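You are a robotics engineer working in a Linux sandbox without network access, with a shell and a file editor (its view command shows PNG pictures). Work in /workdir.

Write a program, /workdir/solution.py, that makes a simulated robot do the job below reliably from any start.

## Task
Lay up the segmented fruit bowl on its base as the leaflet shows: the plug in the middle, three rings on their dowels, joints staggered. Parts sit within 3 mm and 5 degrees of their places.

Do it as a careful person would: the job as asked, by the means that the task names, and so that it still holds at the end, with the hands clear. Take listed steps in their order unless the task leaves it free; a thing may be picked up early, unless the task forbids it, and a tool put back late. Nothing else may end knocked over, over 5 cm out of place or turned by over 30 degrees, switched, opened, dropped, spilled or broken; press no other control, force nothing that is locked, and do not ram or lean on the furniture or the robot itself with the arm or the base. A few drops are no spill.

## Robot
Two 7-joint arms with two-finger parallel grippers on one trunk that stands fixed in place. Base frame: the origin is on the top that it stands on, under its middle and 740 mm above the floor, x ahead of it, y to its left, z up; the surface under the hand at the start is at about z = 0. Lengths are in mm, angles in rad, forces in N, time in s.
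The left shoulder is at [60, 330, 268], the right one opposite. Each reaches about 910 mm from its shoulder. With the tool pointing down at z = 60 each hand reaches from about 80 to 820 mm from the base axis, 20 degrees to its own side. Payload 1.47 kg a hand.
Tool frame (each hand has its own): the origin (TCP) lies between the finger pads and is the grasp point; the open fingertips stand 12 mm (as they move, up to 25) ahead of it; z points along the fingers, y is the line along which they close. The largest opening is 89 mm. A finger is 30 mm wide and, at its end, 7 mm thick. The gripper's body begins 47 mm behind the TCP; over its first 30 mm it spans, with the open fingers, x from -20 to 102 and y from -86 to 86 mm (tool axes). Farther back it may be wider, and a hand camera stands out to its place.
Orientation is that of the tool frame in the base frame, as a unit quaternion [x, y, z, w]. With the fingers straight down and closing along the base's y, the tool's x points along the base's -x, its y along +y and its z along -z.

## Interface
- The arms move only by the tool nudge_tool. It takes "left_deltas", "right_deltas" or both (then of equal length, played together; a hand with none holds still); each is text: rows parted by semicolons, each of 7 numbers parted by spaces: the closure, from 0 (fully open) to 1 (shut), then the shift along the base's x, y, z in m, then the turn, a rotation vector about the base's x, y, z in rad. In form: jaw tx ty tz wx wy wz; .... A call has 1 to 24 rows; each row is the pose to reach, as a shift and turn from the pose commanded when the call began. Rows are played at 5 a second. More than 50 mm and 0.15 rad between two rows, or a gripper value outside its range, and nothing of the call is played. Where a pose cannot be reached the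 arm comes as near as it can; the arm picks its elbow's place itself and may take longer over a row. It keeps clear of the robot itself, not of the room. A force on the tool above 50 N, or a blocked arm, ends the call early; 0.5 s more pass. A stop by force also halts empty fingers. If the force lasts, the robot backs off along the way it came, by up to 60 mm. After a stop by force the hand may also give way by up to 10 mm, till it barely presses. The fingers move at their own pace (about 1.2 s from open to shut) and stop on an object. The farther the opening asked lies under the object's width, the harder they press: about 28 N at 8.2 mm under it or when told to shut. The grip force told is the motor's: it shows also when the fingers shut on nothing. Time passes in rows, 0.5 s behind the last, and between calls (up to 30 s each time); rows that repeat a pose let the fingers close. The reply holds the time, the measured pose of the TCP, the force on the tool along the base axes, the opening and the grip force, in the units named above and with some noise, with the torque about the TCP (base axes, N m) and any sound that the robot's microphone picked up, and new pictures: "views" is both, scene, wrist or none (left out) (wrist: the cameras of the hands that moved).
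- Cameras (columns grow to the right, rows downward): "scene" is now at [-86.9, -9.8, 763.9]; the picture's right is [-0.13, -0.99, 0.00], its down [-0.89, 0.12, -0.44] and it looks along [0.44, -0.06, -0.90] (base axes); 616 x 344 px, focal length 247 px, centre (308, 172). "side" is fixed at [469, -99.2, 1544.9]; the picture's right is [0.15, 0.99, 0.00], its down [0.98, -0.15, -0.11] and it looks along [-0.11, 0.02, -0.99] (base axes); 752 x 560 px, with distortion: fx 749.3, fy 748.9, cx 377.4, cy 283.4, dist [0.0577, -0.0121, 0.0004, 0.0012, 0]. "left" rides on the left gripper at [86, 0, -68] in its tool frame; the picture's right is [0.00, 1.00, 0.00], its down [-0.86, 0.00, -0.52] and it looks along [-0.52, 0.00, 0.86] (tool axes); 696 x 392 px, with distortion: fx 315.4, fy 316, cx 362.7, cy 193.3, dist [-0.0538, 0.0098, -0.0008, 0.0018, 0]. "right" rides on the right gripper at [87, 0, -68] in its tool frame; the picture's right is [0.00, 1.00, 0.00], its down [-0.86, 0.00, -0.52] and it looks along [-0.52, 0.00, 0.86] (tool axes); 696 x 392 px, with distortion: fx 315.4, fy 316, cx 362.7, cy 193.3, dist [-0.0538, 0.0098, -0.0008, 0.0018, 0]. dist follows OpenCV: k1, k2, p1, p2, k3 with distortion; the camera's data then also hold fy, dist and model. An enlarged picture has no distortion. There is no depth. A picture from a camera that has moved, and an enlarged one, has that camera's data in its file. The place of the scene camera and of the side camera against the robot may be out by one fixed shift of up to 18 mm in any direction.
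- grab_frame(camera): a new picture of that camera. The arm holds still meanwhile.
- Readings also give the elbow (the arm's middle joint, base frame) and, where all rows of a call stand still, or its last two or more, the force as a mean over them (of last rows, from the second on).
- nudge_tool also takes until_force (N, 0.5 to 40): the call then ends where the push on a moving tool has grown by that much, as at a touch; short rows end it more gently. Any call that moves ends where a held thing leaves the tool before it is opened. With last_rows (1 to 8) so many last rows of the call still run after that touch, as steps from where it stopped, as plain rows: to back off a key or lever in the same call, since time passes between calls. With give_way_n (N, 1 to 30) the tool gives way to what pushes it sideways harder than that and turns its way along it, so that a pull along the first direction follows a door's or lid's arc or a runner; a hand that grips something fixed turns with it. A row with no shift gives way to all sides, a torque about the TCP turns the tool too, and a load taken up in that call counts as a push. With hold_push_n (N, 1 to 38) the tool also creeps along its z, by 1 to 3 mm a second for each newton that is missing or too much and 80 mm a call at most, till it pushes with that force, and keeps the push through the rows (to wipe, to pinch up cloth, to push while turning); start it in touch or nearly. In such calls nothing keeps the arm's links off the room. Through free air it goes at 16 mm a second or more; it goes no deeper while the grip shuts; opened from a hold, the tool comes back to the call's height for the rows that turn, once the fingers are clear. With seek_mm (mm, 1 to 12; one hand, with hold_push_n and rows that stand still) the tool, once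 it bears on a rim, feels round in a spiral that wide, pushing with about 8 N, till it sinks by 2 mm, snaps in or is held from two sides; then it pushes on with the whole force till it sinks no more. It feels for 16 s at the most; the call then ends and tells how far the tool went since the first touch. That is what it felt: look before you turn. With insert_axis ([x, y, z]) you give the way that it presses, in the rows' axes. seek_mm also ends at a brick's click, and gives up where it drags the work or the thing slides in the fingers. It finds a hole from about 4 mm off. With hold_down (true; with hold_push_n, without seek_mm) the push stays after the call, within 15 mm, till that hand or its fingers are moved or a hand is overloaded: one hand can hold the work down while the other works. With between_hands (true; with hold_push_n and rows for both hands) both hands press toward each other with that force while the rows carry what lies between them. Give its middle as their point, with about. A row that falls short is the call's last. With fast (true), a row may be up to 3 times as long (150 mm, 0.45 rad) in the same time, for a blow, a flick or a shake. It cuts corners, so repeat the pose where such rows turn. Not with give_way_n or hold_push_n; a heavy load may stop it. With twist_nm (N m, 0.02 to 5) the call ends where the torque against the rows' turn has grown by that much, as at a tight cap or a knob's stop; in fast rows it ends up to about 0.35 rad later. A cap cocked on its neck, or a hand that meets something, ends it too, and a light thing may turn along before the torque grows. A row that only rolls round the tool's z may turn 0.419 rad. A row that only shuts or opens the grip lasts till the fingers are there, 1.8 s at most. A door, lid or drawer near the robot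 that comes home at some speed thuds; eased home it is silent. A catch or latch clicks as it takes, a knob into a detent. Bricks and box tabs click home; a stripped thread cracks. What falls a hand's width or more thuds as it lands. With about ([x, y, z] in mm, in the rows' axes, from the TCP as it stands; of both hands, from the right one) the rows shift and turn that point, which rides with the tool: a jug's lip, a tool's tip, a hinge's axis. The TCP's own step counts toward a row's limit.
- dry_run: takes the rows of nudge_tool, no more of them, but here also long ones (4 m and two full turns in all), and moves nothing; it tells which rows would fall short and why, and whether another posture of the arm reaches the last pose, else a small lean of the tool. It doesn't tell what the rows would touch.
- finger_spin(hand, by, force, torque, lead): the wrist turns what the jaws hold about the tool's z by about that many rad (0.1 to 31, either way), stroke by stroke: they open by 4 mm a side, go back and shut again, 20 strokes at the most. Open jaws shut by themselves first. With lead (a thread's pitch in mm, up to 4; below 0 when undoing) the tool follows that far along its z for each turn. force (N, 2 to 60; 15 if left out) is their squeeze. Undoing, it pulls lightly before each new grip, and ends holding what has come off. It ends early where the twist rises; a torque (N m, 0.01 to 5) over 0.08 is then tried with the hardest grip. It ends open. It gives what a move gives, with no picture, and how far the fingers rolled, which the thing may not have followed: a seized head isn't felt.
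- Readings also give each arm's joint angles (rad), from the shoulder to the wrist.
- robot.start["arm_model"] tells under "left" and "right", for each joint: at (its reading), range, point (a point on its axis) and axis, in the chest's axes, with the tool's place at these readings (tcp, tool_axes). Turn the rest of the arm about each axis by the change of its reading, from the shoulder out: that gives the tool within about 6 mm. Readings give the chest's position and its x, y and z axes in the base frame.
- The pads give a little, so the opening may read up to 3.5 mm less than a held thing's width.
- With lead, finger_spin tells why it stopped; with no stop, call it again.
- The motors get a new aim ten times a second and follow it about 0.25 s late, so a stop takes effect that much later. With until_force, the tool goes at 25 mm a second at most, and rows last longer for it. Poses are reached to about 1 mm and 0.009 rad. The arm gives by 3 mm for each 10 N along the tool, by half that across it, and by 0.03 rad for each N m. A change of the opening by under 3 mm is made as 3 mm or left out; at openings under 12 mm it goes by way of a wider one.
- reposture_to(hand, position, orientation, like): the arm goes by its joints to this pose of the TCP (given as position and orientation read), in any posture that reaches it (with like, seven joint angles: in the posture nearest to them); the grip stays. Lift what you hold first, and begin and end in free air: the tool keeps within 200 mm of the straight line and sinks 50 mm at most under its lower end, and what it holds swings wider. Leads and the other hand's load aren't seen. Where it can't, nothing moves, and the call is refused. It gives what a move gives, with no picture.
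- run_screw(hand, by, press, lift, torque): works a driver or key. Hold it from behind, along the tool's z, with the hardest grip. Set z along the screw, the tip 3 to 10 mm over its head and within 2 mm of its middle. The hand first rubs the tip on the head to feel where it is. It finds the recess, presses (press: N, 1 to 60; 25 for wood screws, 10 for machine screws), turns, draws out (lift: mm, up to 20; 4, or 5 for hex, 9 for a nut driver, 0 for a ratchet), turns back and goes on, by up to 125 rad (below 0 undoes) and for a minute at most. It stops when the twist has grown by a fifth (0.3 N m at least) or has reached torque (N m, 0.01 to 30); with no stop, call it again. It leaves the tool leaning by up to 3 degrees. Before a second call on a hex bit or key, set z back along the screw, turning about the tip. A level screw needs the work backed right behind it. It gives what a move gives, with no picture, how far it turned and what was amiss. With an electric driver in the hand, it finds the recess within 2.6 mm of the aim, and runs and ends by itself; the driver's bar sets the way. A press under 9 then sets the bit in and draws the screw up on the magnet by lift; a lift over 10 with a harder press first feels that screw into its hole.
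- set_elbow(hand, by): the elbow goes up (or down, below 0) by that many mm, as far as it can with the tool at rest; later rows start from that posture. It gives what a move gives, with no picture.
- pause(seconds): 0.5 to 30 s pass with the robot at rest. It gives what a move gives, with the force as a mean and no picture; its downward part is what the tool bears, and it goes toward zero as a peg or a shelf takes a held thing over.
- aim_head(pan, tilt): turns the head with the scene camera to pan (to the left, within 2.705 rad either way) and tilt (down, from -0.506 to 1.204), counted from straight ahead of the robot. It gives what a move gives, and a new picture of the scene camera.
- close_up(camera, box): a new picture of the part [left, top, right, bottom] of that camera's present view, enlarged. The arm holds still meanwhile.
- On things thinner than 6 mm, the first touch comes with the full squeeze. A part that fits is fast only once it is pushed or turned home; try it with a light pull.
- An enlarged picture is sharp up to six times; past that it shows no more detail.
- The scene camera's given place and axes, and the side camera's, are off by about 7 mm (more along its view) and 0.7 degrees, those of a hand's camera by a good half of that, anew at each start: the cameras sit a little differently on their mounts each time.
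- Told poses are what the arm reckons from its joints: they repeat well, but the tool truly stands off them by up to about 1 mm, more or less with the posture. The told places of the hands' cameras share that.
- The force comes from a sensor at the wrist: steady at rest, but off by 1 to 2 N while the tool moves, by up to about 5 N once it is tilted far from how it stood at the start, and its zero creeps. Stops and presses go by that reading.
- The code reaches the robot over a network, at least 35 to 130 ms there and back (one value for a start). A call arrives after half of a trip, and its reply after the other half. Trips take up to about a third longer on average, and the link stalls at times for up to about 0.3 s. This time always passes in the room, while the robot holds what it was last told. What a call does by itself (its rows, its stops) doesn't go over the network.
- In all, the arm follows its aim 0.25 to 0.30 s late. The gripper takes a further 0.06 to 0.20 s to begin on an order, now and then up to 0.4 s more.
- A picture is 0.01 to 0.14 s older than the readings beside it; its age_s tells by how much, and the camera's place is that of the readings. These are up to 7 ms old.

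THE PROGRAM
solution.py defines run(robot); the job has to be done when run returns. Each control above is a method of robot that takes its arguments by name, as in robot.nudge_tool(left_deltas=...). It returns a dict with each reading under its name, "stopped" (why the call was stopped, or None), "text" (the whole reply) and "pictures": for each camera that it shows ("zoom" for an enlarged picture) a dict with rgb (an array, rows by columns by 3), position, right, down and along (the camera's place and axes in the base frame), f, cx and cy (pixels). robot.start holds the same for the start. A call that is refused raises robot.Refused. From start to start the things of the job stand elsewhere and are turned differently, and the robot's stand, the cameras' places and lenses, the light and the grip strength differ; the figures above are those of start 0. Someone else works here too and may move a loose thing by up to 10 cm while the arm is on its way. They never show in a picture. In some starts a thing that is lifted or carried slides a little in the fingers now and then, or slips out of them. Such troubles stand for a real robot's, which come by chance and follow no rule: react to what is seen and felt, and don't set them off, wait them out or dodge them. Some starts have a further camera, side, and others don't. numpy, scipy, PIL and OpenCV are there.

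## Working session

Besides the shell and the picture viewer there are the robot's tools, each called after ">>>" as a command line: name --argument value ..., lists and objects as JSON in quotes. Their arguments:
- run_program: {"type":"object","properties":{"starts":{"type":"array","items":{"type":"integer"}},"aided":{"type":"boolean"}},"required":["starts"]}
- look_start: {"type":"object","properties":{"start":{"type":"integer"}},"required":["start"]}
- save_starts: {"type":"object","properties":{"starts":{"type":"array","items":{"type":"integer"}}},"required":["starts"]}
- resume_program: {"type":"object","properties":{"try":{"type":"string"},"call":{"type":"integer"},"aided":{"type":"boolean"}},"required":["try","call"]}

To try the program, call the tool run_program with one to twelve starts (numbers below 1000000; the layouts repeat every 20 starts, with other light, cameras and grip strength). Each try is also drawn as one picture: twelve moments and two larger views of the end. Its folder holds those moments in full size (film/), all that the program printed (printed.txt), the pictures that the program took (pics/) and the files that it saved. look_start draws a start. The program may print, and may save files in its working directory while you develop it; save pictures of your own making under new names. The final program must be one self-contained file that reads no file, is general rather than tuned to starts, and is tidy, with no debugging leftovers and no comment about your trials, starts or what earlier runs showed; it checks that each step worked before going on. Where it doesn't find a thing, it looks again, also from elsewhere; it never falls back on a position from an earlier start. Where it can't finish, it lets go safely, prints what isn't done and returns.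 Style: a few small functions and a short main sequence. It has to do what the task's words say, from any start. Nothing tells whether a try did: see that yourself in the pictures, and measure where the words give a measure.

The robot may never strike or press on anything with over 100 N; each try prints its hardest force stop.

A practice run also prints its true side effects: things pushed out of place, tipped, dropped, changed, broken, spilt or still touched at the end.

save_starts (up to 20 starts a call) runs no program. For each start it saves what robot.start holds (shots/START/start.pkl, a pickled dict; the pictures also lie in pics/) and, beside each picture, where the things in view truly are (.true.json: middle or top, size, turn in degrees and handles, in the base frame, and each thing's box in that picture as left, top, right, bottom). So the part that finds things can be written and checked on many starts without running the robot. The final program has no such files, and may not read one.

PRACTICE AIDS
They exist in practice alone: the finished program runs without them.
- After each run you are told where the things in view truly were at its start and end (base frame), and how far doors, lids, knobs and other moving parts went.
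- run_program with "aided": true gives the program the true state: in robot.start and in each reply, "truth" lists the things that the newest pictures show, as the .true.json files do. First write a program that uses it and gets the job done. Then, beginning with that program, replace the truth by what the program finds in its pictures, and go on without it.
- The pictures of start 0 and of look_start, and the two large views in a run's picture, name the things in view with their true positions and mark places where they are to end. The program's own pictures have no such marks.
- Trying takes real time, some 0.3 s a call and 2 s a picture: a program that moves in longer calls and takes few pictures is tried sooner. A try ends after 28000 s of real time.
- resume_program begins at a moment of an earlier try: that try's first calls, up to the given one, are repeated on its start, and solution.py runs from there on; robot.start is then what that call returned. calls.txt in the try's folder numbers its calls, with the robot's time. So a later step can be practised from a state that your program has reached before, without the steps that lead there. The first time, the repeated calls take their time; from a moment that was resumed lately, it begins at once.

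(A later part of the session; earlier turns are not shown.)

>>> run_program --starts '[69,70,71,92,73,74,75,76,77,84,103,121]'

```text
start 69: the program ran to its end; ended at 725 s after 468 calls; force stops 0; side effects: none; picture: runs/036_start69/film.png
truly, at the start (base frame, mm): yew plug middle [168.0, 97.0, 13.0], turned -1.0 degrees; small birch segment middle [463.0, 73.0, 16.0], turned -10.0 degrees; small birch segment middle [296.0, 414.0, 16.0], turned 18.0 degrees; small birch segment middle [214.0, -307.0, 16.0], turned 86.0 degrees; small birch segment middle [476.0, -189.0, 16.0], turned 11.0 degrees; medium walnut segment middle [280.0, 228.0, 16.0], turned -179.0 degrees; medium walnut segment middle [60.0, 192.0, 16.0], turned -173.0 degrees; medium walnut segment middle [322.0, -118.0, 16.0], turned 100.0 degrees; medium walnut segment middle [426.0, -347.0, 16.0], turned -100.0 degrees; large birch segment middle [362.0, 212.0, 10.0], turned 0.0 degrees; large birch segment middle [457.0, 252.0, 10.0], turned -7.0 degrees; large birch segment middle [134.0, -154.0, 10.0], turned 139.0 degrees; large birch segment middle [351.0, -486.0, 10.0], turned -168.0 degrees; bowl leaflet middle [629.0, 7.0, 133.0], turned -90.0 degrees
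truly, at the end (base frame, mm): yew plug middle [350.0, 7.0, 55.0], turned 119.0 degrees; small birch segment middle [350.0, 63.0, 68.0], turned 90.0 degrees; small birch segment middle [294.0, 7.0, 68.0], turned 180.0 degrees; small birch segment middle [350.0, -49.0, 68.0], turned -90.0 degrees; small birch segment middle [406.0, 7.0, 68.0], turned 0.0 degrees; medium walnut segment middle [301.0, 56.0, 88.0], turned 134.0 degrees; medium walnut segment middle [399.0, -42.0, 88.0], turned -45.0 degrees; medium walnut segment middle [301.0, -41.0, 88.0], turned -135.0 degrees; medium walnut segment middle [399.0, 55.0, 88.0], turned 45.0 degrees; large birch segment middle [350.0, -73.0, 102.0], turned -91.0 degrees; large birch segment middle [269.0, 7.0, 102.0], turned 180.0 degrees; large birch segment middle [431.0, 6.0, 102.0], turned -1.0 degrees; large birch segment middle [350.0, 87.0, 102.0], turned 90.0 degrees; rack leaflet middle [322.0, 741.0, 133.0], turned 180.0 degrees
a plug part is not where it was
a medium part slipped out of the left hand

start 70: the program ran to its end; ended at 575 s after 401 calls; force stops 0; side effects: none; picture: runs/036_start70/film.png
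truly, at the start (base frame, mm): yew plug middle [147.0, 95.0, 13.0], turned 168.0 degrees; small birch segment middle [231.0, 197.0, 16.0], turned -152.0 degrees; small birch segment middle [337.0, 491.0, 16.0], turned 1.0 degrees; small birch segment middle [191.0, 22.0, 16.0], turned -85.0 degrees; small birch segment middle [510.0, -175.0, 16.0], turned 105.0 degrees; medium walnut segment middle [262.0, 408.0, 16.0], turned -177.0 degrees; medium walnut segment middle [445.0, 315.0, 16.0], turned 2.0 degrees; medium walnut segment middle [387.0, -44.0, 16.0], turned -166.0 degrees; medium walnut segment middle [547.0, -296.0, 16.0], turned -120.0 degrees; large birch segment middle [353.0, 316.0, 10.0], turned -8.0 degrees; large birch segment middle [549.0, 469.0, 10.0], turned -109.0 degrees; large birch segment middle [228.0, -148.0, 10.0], turned 98.0 degrees; large birch segment middle [314.0, -293.0, 10.0], turned 143.0 degrees; bowl leaflet middle [602.0, 170.0, 133.0], turned -87.0 degrees
truly, at the end (base frame, mm): yew plug middle [350.0, 107.0, 55.0], turned -33.0 degrees; small birch segment middle [350.0, 51.0, 68.0], turned -90.0 degrees; small birch segment middle [294.0, 107.0, 68.0], turned 180.0 degrees; small birch segment middle [406.0, 107.0, 68.0], turned 0.0 degrees; small birch segment middle [350.0, 163.0, 68.0], turned 90.0 degrees; medium walnut segment middle [399.0, 59.0, 88.0], turned -45.0 degrees; medium walnut segment middle [302.0, 157.0, 88.0], turned 134.0 degrees; medium walnut segment middle [301.0, 59.0, 88.0], turned -135.0 degrees; medium walnut segment middle [400.0, 156.0, 88.0], turned 45.0 degrees; large birch segment middle [350.0, 27.0, 102.0], turned -90.0 degrees; large birch segment middle [431.0, 107.0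, 102.0], turned -1.0 degrees; large birch segment middle [269.0, 108.0, 102.0], turned 179.0 degrees; large birch segment middle [351.0, 188.0, 102.0], turned 90.0 degrees; bowl leaflet middle [602.0, 170.0, 133.0], turned -87.0 degrees; rack leaflet middle [322.0, 841.0, 133.0], turned 180.0 degrees

start 71: the program ran to its end; ended at 706 s after 460 calls; force stops 0; side effects: none; picture: runs/036_start71/film.png
truly, at the start (base frame, mm): yew plug middle [445.0, 220.0, 13.0], turned 135.0 degrees; small birch segment middle [201.0, 217.0, 16.0], turned -39.0 degrees; small birch segment middle [469.0, 507.0, 16.0], turned -27.0 degrees; small birch segment middle [273.0, -347.0, 16.0], turned -168.0 degrees; small birch segment middle [448.0, -147.0, 16.0], turned 18.0 degrees; medium walnut segment middle [175.0, 587.0, 16.0], turned -49.0 degrees; medium walnut segment middle [355.0, 295.0, 16.0], turned 8.0 degrees; medium walnut segment middle [327.0, 14.0, 16.0], turned -88.0 degrees; medium walnut segment middle [128.0, -183.0, 16.0], turned 21.0 degrees; large birch segment middle [195.0, 400.0, 10.0], turned 179.0 degrees; large birch segment middle [454.0, 338.0, 10.0], turned 175.0 degrees; large birch segment middle [154.0, 59.0, 10.0], turned -55.0 degrees; large birch segment middle [332.0, -123.0, 10.0], turned 11.0 degrees; bowl leaflet middle [621.0, 154.0, 133.0], turned -89.0 degrees
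truly, at the end (base frame, mm): yew plug middle [350.0, 107.0, 55.0], turned 135.0 degrees; small birch segment middle [350.0, 163.0, 68.0], turned 90.0 degrees; small birch segment middle [294.0, 107.0, 68.0], turned 180.0 degrees; small birch segment middle [350.0, 51.0, 68.0], turned -90.0 degrees; small birch segment middle [406.0, 107.0, 68.0], turned 0.0 degrees; medium walnut segment middle [398.0, 58.0, 88.0], turned -45.0 degrees; medium walnut segment middle [301.0, 156.0, 88.0], turned 135.0 degrees; medium walnut segment middle [300.0, 58.0, 88.0], turned -135.0 degrees; medium walnut segment middle [399.0, 156.0, 88.0], turned 45.0 degrees; large birch segment middle [349.0, 26.0, 102.0], turned -90.0 degrees; large birch segment middle [269.0, 108.0, 102.0], turned 179.0 degrees; large birch segment middle [350.0, 188.0, 102.0], turned 90.0 degrees; large birch segment middle [430.0, 107.0, 102.0], turned 0.0 degrees; rack leaflet middle [322.0, 841.0, 133.0], turned 180.0 degrees; bowl leaflet middle [621.0, 154.0, 133.0], turned -89.0 degrees
a small part is not where it was

start 92: the program ran to its end; ended at 651 s after 454 calls; force stops 0; side effects: none; picture: runs/036_start92/film.png
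truly, at the start (base frame, mm): yew plug middle [204.0, -130.0, 13.0], turned -122.0 degrees; small birch segment middle [33.0, -148.0, 16.0], turned 159.0 degrees; small birch segment middle [278.0, 238.0, 16.0], turned 15.0 degrees; small birch segment middle [181.0, -490.0, 16.0], turned 151.0 degrees; small birch segment middle [389.0, -352.0, 16.0], turned 15.0 degrees; medium walnut segment middle [83.0, 197.0, 16.0], turned -85.0 degrees; medium walnut segment middle [390.0, -25.0, 16.0], turned -18.0 degrees; medium walnut segment middle [303.0, -333.0, 16.0], turned -5.0 degrees; medium walnut segment middle [472.0, -603.0, 16.0], turned 55.0 degrees; large birch segment middle [238.0, 75.0, 10.0], turned 144.0 degrees; large birch segment middle [461.0, 212.0, 10.0], turned 67.0 degrees; large birch segment middle [174.0, -315.0, 10.0], turned -4.0 degrees; large birch segment middle [298.0, -506.0, 10.0], turned -5.0 degrees; bowl leaflet middle [558.0, -251.0, 133.0], turned -92.0 degrees
truly, at the end (base frame, mm): yew plug middle [300.0, -143.0, 55.0], turned -80.0 degrees; small birch segment middle [300.0, -87.0, 68.0], turned 90.0 degrees; small birch segment middle [244.0, -143.0, 68.0], turned -180.0 degrees; small birch segment middle [300.0, -199.0, 68.0], turned -90.0 degrees; small birch segment middle [356.0, -143.0, 68.0], turned 0.0 degrees; medium walnut segment middle [251.0, -94.0, 88.0], turned 135.0 degrees; medium walnut segment middle [350.0, -192.0, 88.0], turned -45.0 degrees; medium walnut segment middle [349.0, -94.0, 88.0], turned 45.0 degrees; medium walnut segment middle [252.0, -192.0, 88.0], turned -135.0 degrees; large birch segment middle [382.0, -143.0, 102.0], turned 0.0 degrees; large birch segment middle [301.0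, -224.0, 102.0], turned -90.0 degrees; large birch segment middle [220.0, -144.0, 102.0], turned -180.0 degrees; large birch segment middle [301.0, -63.0, 102.0], turned 90.0 degrees; bowl leaflet middle [558.0, -251.0, 133.0], turned -92.0 degrees
the left arm was stopped on its way

start 73: the program ran to its end; ended at 590 s after 403 calls; force stops 0; side effects: none; picture: runs/036_start73/film.png
truly, at the start (base frame, mm): yew plug middle [459.0, 83.0, 13.0], turned 52.0 degrees; small birch segment middle [234.0, 287.0, 16.0], turned -37.0 degrees; small birch segment middle [324.0, 514.0, 16.0], turned 171.0 degrees; small birch segment middle [261.0, -335.0, 16.0], turned 160.0 degrees; small birch segment middle [549.0, -244.0, 16.0], turned 165.0 degrees; medium walnut segment middle [189.0, 421.0, 16.0], turned 103.0 degrees; medium walnut segment middle [417.0, 259.0, 16.0], turned -22.0 degrees; medium walnut segment middle [107.0, 54.0, 16.0], turned -172.0 degrees; medium walnut segment middle [379.0, -62.0, 16.0], turned 54.0 degrees; large birch segment middle [168.0, 542.0, 10.0], turned -114.0 degrees; large birch segment middle [492.0, 454.0, 10.0], turned 134.0 degrees; large birch segment middle [222.0, -184.0, 10.0], turned -94.0 degrees; large birch segment middle [418.0, -240.0, 10.0], turned 30.0 degrees; bowl leaflet middle [619.0, 80.0, 133.0], turned -87.0 degrees
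truly, at the end (base frame, mm): yew plug middle [350.0, 107.0, 55.0], turned 92.0 degrees; small birch segment middle [350.0, 51.0, 68.0], turned -90.0 degrees; small birch segment middle [295.0, 107.0, 68.0], turned 180.0 degrees; small birch segment middle [350.0, 163.0, 68.0], turned 90.0 degrees; small birch segment middle [406.0, 107.0, 68.0], turned 0.0 degrees; medium walnut segment middle [400.0, 58.0, 88.0], turned -45.0 degrees; medium walnut segment middle [302.0, 156.0, 88.0], turned 135.0 degrees; medium walnut segment middle [302.0, 58.0, 88.0], turned -135.0 degrees; medium walnut segment middle [400.0, 156.0, 88.0], turned 45.0 degrees; large birch segment middle [351.0, 188.0, 102.0], turned 90.0 degrees; large birch segment middle [269.0, 107.0, 102.0], turned 180.0 degrees; large birch segment middle [351.0, 26.0, 102.0], turned -90.0 degrees; large birch segment middle [432.0, 107.0, 102.0], turned 0.0 degrees; rack leaflet middle [322.0, 841.0, 133.0], turned 180.0 degrees

start 74: the program ran to its end; ended at 642 s after 434 calls; force stops 0; side effects: none; picture: runs/036_start74/film.png
truly, at the start (base frame, mm): yew plug middle [216.0, 316.0, 13.0], turned -171.0 degrees; small birch segment middle [236.0, 231.0, 16.0], turned -102.0 degrees; small birch segment middle [297.0, 576.0, 16.0], turned -148.0 degrees; small birch segment middle [205.0, 11.0, 16.0], turned -170.0 degrees; small birch segment middle [507.0, -114.0, 16.0], turned 147.0 degrees; medium walnut segment middle [181.0, 465.0, 16.0], turned -13.0 degrees; medium walnut segment middle [431.0, 238.0, 16.0], turned 169.0 degrees; medium walnut segment middle [335.0, 0.0, 16.0], turned -105.0 degrees; medium walnut segment middle [519.0, -304.0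, 16.0], turned -32.0 degrees; large birch segment middle [372.0, 368.0, 10.0], turned -96.0 degrees; large birch segment middle [539.0, 521.0, 10.0], turned 72.0 degrees; large birch segment middle [233.0, -215.0, 10.0], turned 120.0 degrees; large birch segment middle [383.0, -281.0, 10.0], turned 1.0 degrees; bowl leaflet middle [607.0, 198.0, 133.0], turned -87.0 degrees
truly, at the end (base frame, mm): yew plug middle [350.0, 107.0, 55.0], turned -41.0 degrees; small birch segment middle [350.0, 163.0, 68.0], turned 90.0 degrees; small birch segment middle [294.0, 107.0, 68.0], turned 180.0 degrees; small birch segment middle [406.0, 107.0, 68.0], turned 0.0 degrees; small birch segment middle [350.0, 51.0, 68.0], turned -90.0 degrees; medium walnut segment middle [301.0, 156.0, 88.0], turned 135.0 degrees; medium walnut segment middle [399.0, 155.0, 88.0], turned 45.0 degrees; medium walnut segment middle [398.0, 58.0, 88.0], turned -45.0 degrees; medium walnut segment middle [300.0, 59.0, 88.0], turned -136.0 degrees; large birch segment middle [269.0, 108.0, 102.0], turned 179.0 degrees; large birch segment middle [349.0, 26.0, 102.0], turned -91.0 degrees; large birch segment middle [350.0, 187.0, 102.0], turned 89.0 degrees; large birch segment middle [430.0, 106.0, 102.0], turned 0.0 degrees; bowl leaflet middle [607.0, 198.0, 133.0], turned -87.0 degrees; rack leaflet middle [322.0, 841.0, 133.0], turned 180.0 degrees

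start 75: the program ran to its end; ended at 631 s after 432 calls; force stops 0; side effects: none; picture: runs/036_start75/film.png
truly, at the start (base frame, mm): yew plug middle [263.0, 370.0, 13.0], turned 4.0 degrees; small birch segment middle [258.0, 33.0, 16.0], turned -179.0 degrees; small birch segment middle [326.0, 522.0, 16.0], turned 165.0 degrees; small birch segment middle [202.0, -253.0, 16.0], turned -78.0 degrees; small birch segment middle [412.0, -102.0, 16.0], turned 176.0 degrees; medium walnut segment middle [188.0, 518.0, 16.0], turned -99.0 degrees; medium walnut segment middle [457.0, 249.0, 16.0], turned 8.0 degrees; medium walnut segment middle [143.0, 0.0, 16.0], turned -79.0 degrees; medium walnut segment middle [566.0, -246.0, 16.0], turned -172.0 degrees; large birch segment middle [351.0, 336.0, 10.0], turned 20.0 degrees; large birch segment middle [584.0, 457.0, 10.0], turned 171.0 degrees; large birch segment middle [210.0, -136.0, 10.0], turned -78.0 degrees; large birch segment middle [394.0, -287.0, 10.0], turned 10.0 degrees; bowl leaflet middle [619.0, 85.0, 133.0], turned -90.0 degrees
truly, at the end (base frame, mm): yew plug middle [350.0, 107.0, 55.0], turned 133.0 degrees; small birch segment middle [350.0, 163.0, 68.0], turned 91.0 degrees; small birch segment middle [294.0, 107.0, 68.0], turned -180.0 degrees; small birch segment middle [350.0, 51.0, 68.0], turned -90.0 degrees; small birch segment middle [406.0, 107.0, 68.0], turned 0.0 degrees; medium walnut segment middle [398.0, 58.0, 88.0], turned -45.0 degrees; medium walnut segment middle [301.0, 156.0, 88.0], turned 135.0 degrees; medium walnut segment middle [300.0, 58.0, 88.0], turned -135.0 degrees; medium walnut segment middle [399.0, 156.0, 88.0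], turned 45.0 degrees; large birch segment middle [269.0, 107.0, 102.0], turned 179.0 degrees; large birch segment middle [350.0, 188.0, 102.0], turned 90.0 degrees; large birch segment middle [349.0, 26.0, 102.0], turned -90.0 degrees; large birch segment middle [430.0, 107.0, 102.0], turned 0.0 degrees; rack leaflet middle [322.0, 841.0, 133.0], turned 180.0 degrees
a small part is not where it was

start 76: the program ran to its end; ended at 1316 s after 725 calls; force stops 0; side effects: none; picture: runs/036_start76/film.png
truly, at the start (base frame, mm): yew plug middle [263.0, 241.0, 13.0], turned -164.0 degrees; small birch segment middle [141.0, 211.0, 16.0], turned 107.0 degrees; small birch segment middle [292.0, 467.0, 16.0], turned -1.0 degrees; small birch segment middle [280.0, -287.0, 16.0], turned -160.0 degrees; small birch segment middle [197.0, 41.0, 16.0], turned 47.0 degrees; medium walnut segment middle [172.0, 453.0, 16.0], turned -81.0 degrees; medium walnut segment middle [450.0, 245.0, 16.0], turned 0.0 degrees; medium walnut segment middle [385.0, -96.0, 16.0], turned 23.0 degrees; medium walnut segment middle [620.0, -225.0, 16.0], turned -179.0 degrees; large birch segment middle [360.0, 275.0, 10.0], turned -4.0 degrees; large birch segment middle [486.0, 551.0, 10.0], turned -108.0 degrees; large birch segment middle [291.0, -119.0, 10.0], turned 0.0 degrees; large birch segment middle [147.0, -130.0, 10.0], turned -175.0 degrees; bowl leaflet middle [623.0, 90.0, 133.0], turned -89.0 degrees
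truly, at the end (base frame, mm): yew plug middle [350.0, 107.0, 55.0], turned -124.0 degrees; small birch segment middle [350.0, 51.0, 68.0], turned -90.0 degrees; small birch segment middle [295.0, 107.0, 68.0], turned 180.0 degrees; small birch segment middle [351.0, 163.0, 68.0], turned 90.0 degrees; small birch segment middle [406.0, 107.0, 68.0], turned 0.0 degrees; medium walnut segment middle [399.0, 58.0, 88.0], turned -46.0 degrees; medium walnut segment middle [302.0, 156.0, 88.0], turned 135.0 degrees; medium walnut segment middle [400.0, 156.0, 88.0], turned 45.0 degrees; medium walnut segment middle [399.0, -224.0, 16.0], turned -180.0 degrees; large birch segment middle [360.0, 275.0, 10.0], turned -4.0 degrees; large birch segment middle [486.0, 551.0, 10.0], turned -108.0 degrees; large birch segment middle [291.0, -119.0, 10.0], turned 0.0 degrees; large birch segment middle [147.0, -130.0, 10.0], turned -175.0 degrees; rack leaflet middle [322.0, 841.0, 133.0], turned 180.0 degrees
a medium part slipped out of the right hand
a medium part slipped out of the right hand
a medium part was not handed over
a medium part was not handed over
a medium part was not handed over
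a medium part was not handed over
a medium part was not handed over
a medium part was not handed over
a medium part was not handed over
a medium part was not handed over
a medium part was not handed over
a medium part was not handed over
a medium part was not handed over
a medium part was not handed over
a medium part was not handed over
a medium part was not handed over
a medium part was not handed over
a medium part was not handed over
a medium part was not handed over
a medium part was not handed over
a medium part was not handed over
a medium part was not handed over
Not done: a medium part could not be laid. Parts still to be laid: 0 plug, 0 small, 1 medium, 4 large.

start 77: the program ran to its end; ended at 767 s after 532 calls; force stops 0; side effects: none; picture: runs/036_start77/film.png
truly, at the start (base frame, mm): yew plug middle [325.0, -326.0, 13.0], turned -46.0 degrees; small birch segment middle [203.0, -86.0, 16.0], turned -15.0 degrees; small birch segment middle [420.0, 292.0, 16.0], turned -30.0 degrees; small birch segment middle [262.0, -456.0, 16.0], turned 12.0 degrees; small birch segment middle [205.0, -341.0, 16.0], turned 83.0 degrees; medium walnut segment middle [220.0, 96.0, 16.0], turned -63.0 degrees; medium walnut segment middle [451.0, -127.0, 16.0], turned 3.0 degrees; medium walnut segment middle [600.0, -529.0, 16.0], turned -18.0 degrees; medium walnut segment middle [490.0, -530.0, 16.0], turned 7.0 degrees; large birch segment middle [335.0, -52.0, 10.0], turned 3.0 degrees; large birch segment middle [599.0, 203.0, 10.0], turned -105.0 degrees; large birch segment middle [91.0, -519.0, 10.0], turned 158.0 degrees; large birch segment middle [357.0, -569.0, 10.0], turned 2.0 degrees; bowl leaflet middle [610.0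, -210.0, 133.0], turned -92.0 degrees
truly, at the end (base frame, mm): yew plug middle [350.0, -193.0, 55.0], turned 78.0 degrees; small birch segment middle [350.0, -249.0, 68.0], turned -90.0 degrees; small birch segment middle [294.0, -193.0, 68.0], turned 180.0 degrees; small birch segment middle [406.0, -193.0, 68.0], turned 0.0 degrees; small birch segment middle [350.0, -138.0, 68.0], turned 90.0 degrees; medium walnut segment middle [300.0, -242.0, 88.0], turned -135.0 degrees; medium walnut segment middle [399.0, -145.0, 88.0], turned 45.0 degrees; medium walnut segment middle [301.0, -145.0, 88.0], turned 135.0 degrees; medium walnut segment middle [398.0, -242.0, 88.0], turned -45.0 degrees; large birch segment middle [350.0, -113.0, 102.0], turned 90.0 degrees; large birch segment middle [268.0, -193.0, 102.0], turned 180.0 degrees; large birch segment middle [349.0, -274.0, 102.0], turned -90.0 degrees; large birch segment middle [430.0, -194.0, 102.0], turned 0.0 degrees; rack leaflet middle [322.0, 541.0, 133.0], turned 180.0 degrees
a small part slipped out of the right hand
a medium part slipped out of the left hand
a large part slipped out of the right hand
a large part slipped out of the right hand

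start 84: the program ran to its end; ended at 711 s after 467 calls; force stops 0; side effects: none; picture: runs/036_start84/film.png
truly, at the start (base frame, mm): yew plug middle [193.0, 127.0, 13.0], turned -116.0 degrees; small birch segment middle [69.0, 194.0, 16.0], turned 121.0 degrees; small birch segment middle [332.0, 359.0, 16.0], turned -13.0 degrees; small birch segment middle [201.0, -328.0, 16.0], turned 21.0 degrees; small birch segment middle [420.0, -10.0, 16.0], turned 14.0 degrees; medium walnut segment middle [181.0, 450.0, 16.0], turned 70.0 degrees; medium walnut segment middle [421.0, 195.0, 16.0], turned 12.0 degrees; medium walnut segment middle [86.0, -149.0, 16.0], turned 115.0 degrees; medium walnut segment middle [525.0, -319.0, 16.0], turned -91.0 degrees; large birch segment middle [310.0, 197.0, 10.0], turned -15.0 degrees; large birch segment middle [480.0, 403.0, 10.0], turned 135.0 degrees; large birch segment middle [243.0, -97.0, 10.0], turned -177.0 degrees; large birch segment middle [316.0, -345.0, 10.0], turned -7.0 degrees; bowl leaflet middle [577.0, 47.0, 133.0], turned -91.0 degrees
truly, at the end (base frame, mm): yew plug middle [300.0, 58.0, 56.0], turned 44.0 degrees; small birch segment middle [300.0, 113.0, 68.0], turned 90.0 degrees; small birch segment middle [244.0, 57.0, 68.0], turned -179.0 degrees; small birch segment middle [300.0, 1.0, 68.0], turned -90.0 degrees; small birch segment middle [356.0, 57.0, 68.0], turned 0.0 degrees; medium walnut segment middle [350.0, 8.0, 88.0], turned -45.0 degrees; medium walnut segment middle [251.0, 106.0, 88.0], turned 135.0 degrees; medium walnut segment middle [252.0, 8.0, 88.0], turned -134.0 degrees; medium walnut segment middle [349.0, 106.0, 88.0], turned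 46.0 degrees; large birch segment middle [382.0, 58.0, 102.0], turned 1.0 degrees; large birch segment middle [219.0, 56.0, 102.0], turned -179.0 degrees; large birch segment middle [299.0, 138.0, 102.0], turned 91.0 degrees; large birch segment middle [301.0, -24.0, 102.0], turned -90.0 degrees

start 103: the program ran to its end; ended at 806 s after 514 calls; force stops 0; side effects: none; picture: runs/036_start103/film.png
truly, at the start (base frame, mm): yew plug middle [289.0, -21.0, 13.0], turned 29.0 degrees; small birch segment middle [167.0, 58.0, 16.0], turned 58.0 degrees; small birch segment middle [328.0, 238.0, 16.0], turned 37.0 degrees; small birch segment middle [122.0, -188.0, 16.0], turned -137.0 degrees; small birch segment middle [457.0, -183.0, 16.0], turned -6.0 degrees; medium walnut segment middle [114.0, 208.0, 16.0], turned -128.0 degrees; medium walnut segment middle [365.0, 67.0, 16.0], turned 177.0 degrees; medium walnut segment middle [282.0, -241.0, 16.0], turned -21.0 degrees; medium walnut segment middle [455.0, -418.0, 16.0], turned 33.0 degrees; large birch segment middle [444.0, -2.0, 10.0], turned -1.0 degrees; large birch segment middle [493.0, 354.0, 10.0], turned -95.0 degrees; large birch segment middle [72.0, -442.0, 10.0], turned 105.0 degrees; bowl leaflet middle [629.0, -87.0, 133.0], turned -91.0 degrees
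truly, at the end (base frame, mm): yew plug middle [350.0, -93.0, 55.0], turned -166.0 degrees; small birch segment middle [406.0, -93.0, 68.0], turned 0.0 degrees; small birch segment middle [294.0, -93.0, 68.0], turned 180.0 degrees; small birch segment middle [350.0, -37.0, 68.0], turned 90.0 degrees; small birch segment middle [350.0, -149.0, 68.0], turned -90.0 degrees; medium walnut segment middle [398.0, -142.0, 88.0], turned -45.0 degrees; medium walnut segment middle [399.0, -44.0, 88.0], turned 44.0 degrees; medium walnut segment middle [301.0, -43.0, 88.0], turned 135.0 degrees; medium walnut segment middle [300.0, -141.0, 88.0], turned -135.0 degrees; large birch segment middle [349.0, -173.0, 102.0], turned -90.0 degrees; large birch segment middle [269.0, -92.0, 102.0], turned 179.0 degrees; large birch segment middle [350.0, -11.0, 102.0], turned 90.0 degrees; large birch segment middle [430.0, -93.0, 102.0], turned 0.0 degrees; rack leaflet middle [322.0, 641.0, 133.0], turned 180.0 degrees
a large part was not gripped

start 121: the program ran to its end; ended at 560 s after 392 calls; force stops 0; side effects: none; picture: runs/036_start121/film.png
truly, at the start (base frame, mm): yew plug middle [249.0, -18.0, 13.0], turned 73.0 degrees; small birch segment middle [97.0, 31.0, 16.0], turned -15.0 degrees; small birch segment middle [396.0, 213.0, 16.0], turned -10.0 degrees; small birch segment middle [271.0, -488.0, 16.0], turned 93.0 degrees; small birch segment middle [361.0, -383.0, 16.0], turned -129.0 degrees; medium walnut segment middle [296.0, 203.0, 16.0], turned 1.0 degrees; medium walnut segment middle [447.0, 15.0, 16.0], turned -8.0 degrees; medium walnut segment middle [168.0, -170.0, 16.0], turned 137.0 degrees; medium walnut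 segment middle [430.0, -556.0, 16.0], turned -116.0 degrees; large birch segment middle [334.0, -20.0, 10.0], turned 19.0 degrees; large birch segment middle [585.0, 175.0, 10.0], turned -119.0 degrees; large birch segment middle [206.0, -392.0, 10.0], turned 106.0 degrees; large birch segment middle [188.0, -686.0, 10.0], turned -20.0 degrees; bowl leaflet middle [609.0, -243.0, 133.0], turned -86.0 degrees
truly, at the end (base frame, mm): yew plug middle [350.0, -193.0, 55.0], turned 113.0 degrees; small birch segment middle [350.0, -137.0, 68.0], turned 90.0 degrees; small birch segment middle [294.0, -193.0, 68.0], turned -180.0 degrees; small birch segment middle [350.0, -249.0, 68.0], turned -90.0 degrees; small birch segment middle [406.0, -193.0, 68.0], turned 0.0 degrees; medium walnut segment middle [399.0, -241.0, 88.0], turned -45.0 degrees; medium walnut segment middle [301.0, -242.0, 88.0], turned -134.0 degrees; medium walnut segment middle [301.0, -144.0, 88.0], turned 135.0 degrees; medium walnut segment middle [399.0, -144.0, 88.0], turned 45.0 degrees; large birch segment middle [431.0, -193.0, 102.0], turned 0.0 degrees; large birch segment middle [269.0, -193.0, 102.0], turned -180.0 degrees; large birch segment middle [350.0, -112.0, 102.0], turned 90.0 degrees; large birch segment middle [350.0, -273.0, 102.0], turned -90.0 degrees; bowl leaflet middle [609.0, -243.0, 133.0], turned -86.0 degrees; rack leaflet middle [322.0, 541.0, 133.0], turned 180.0 degrees
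```

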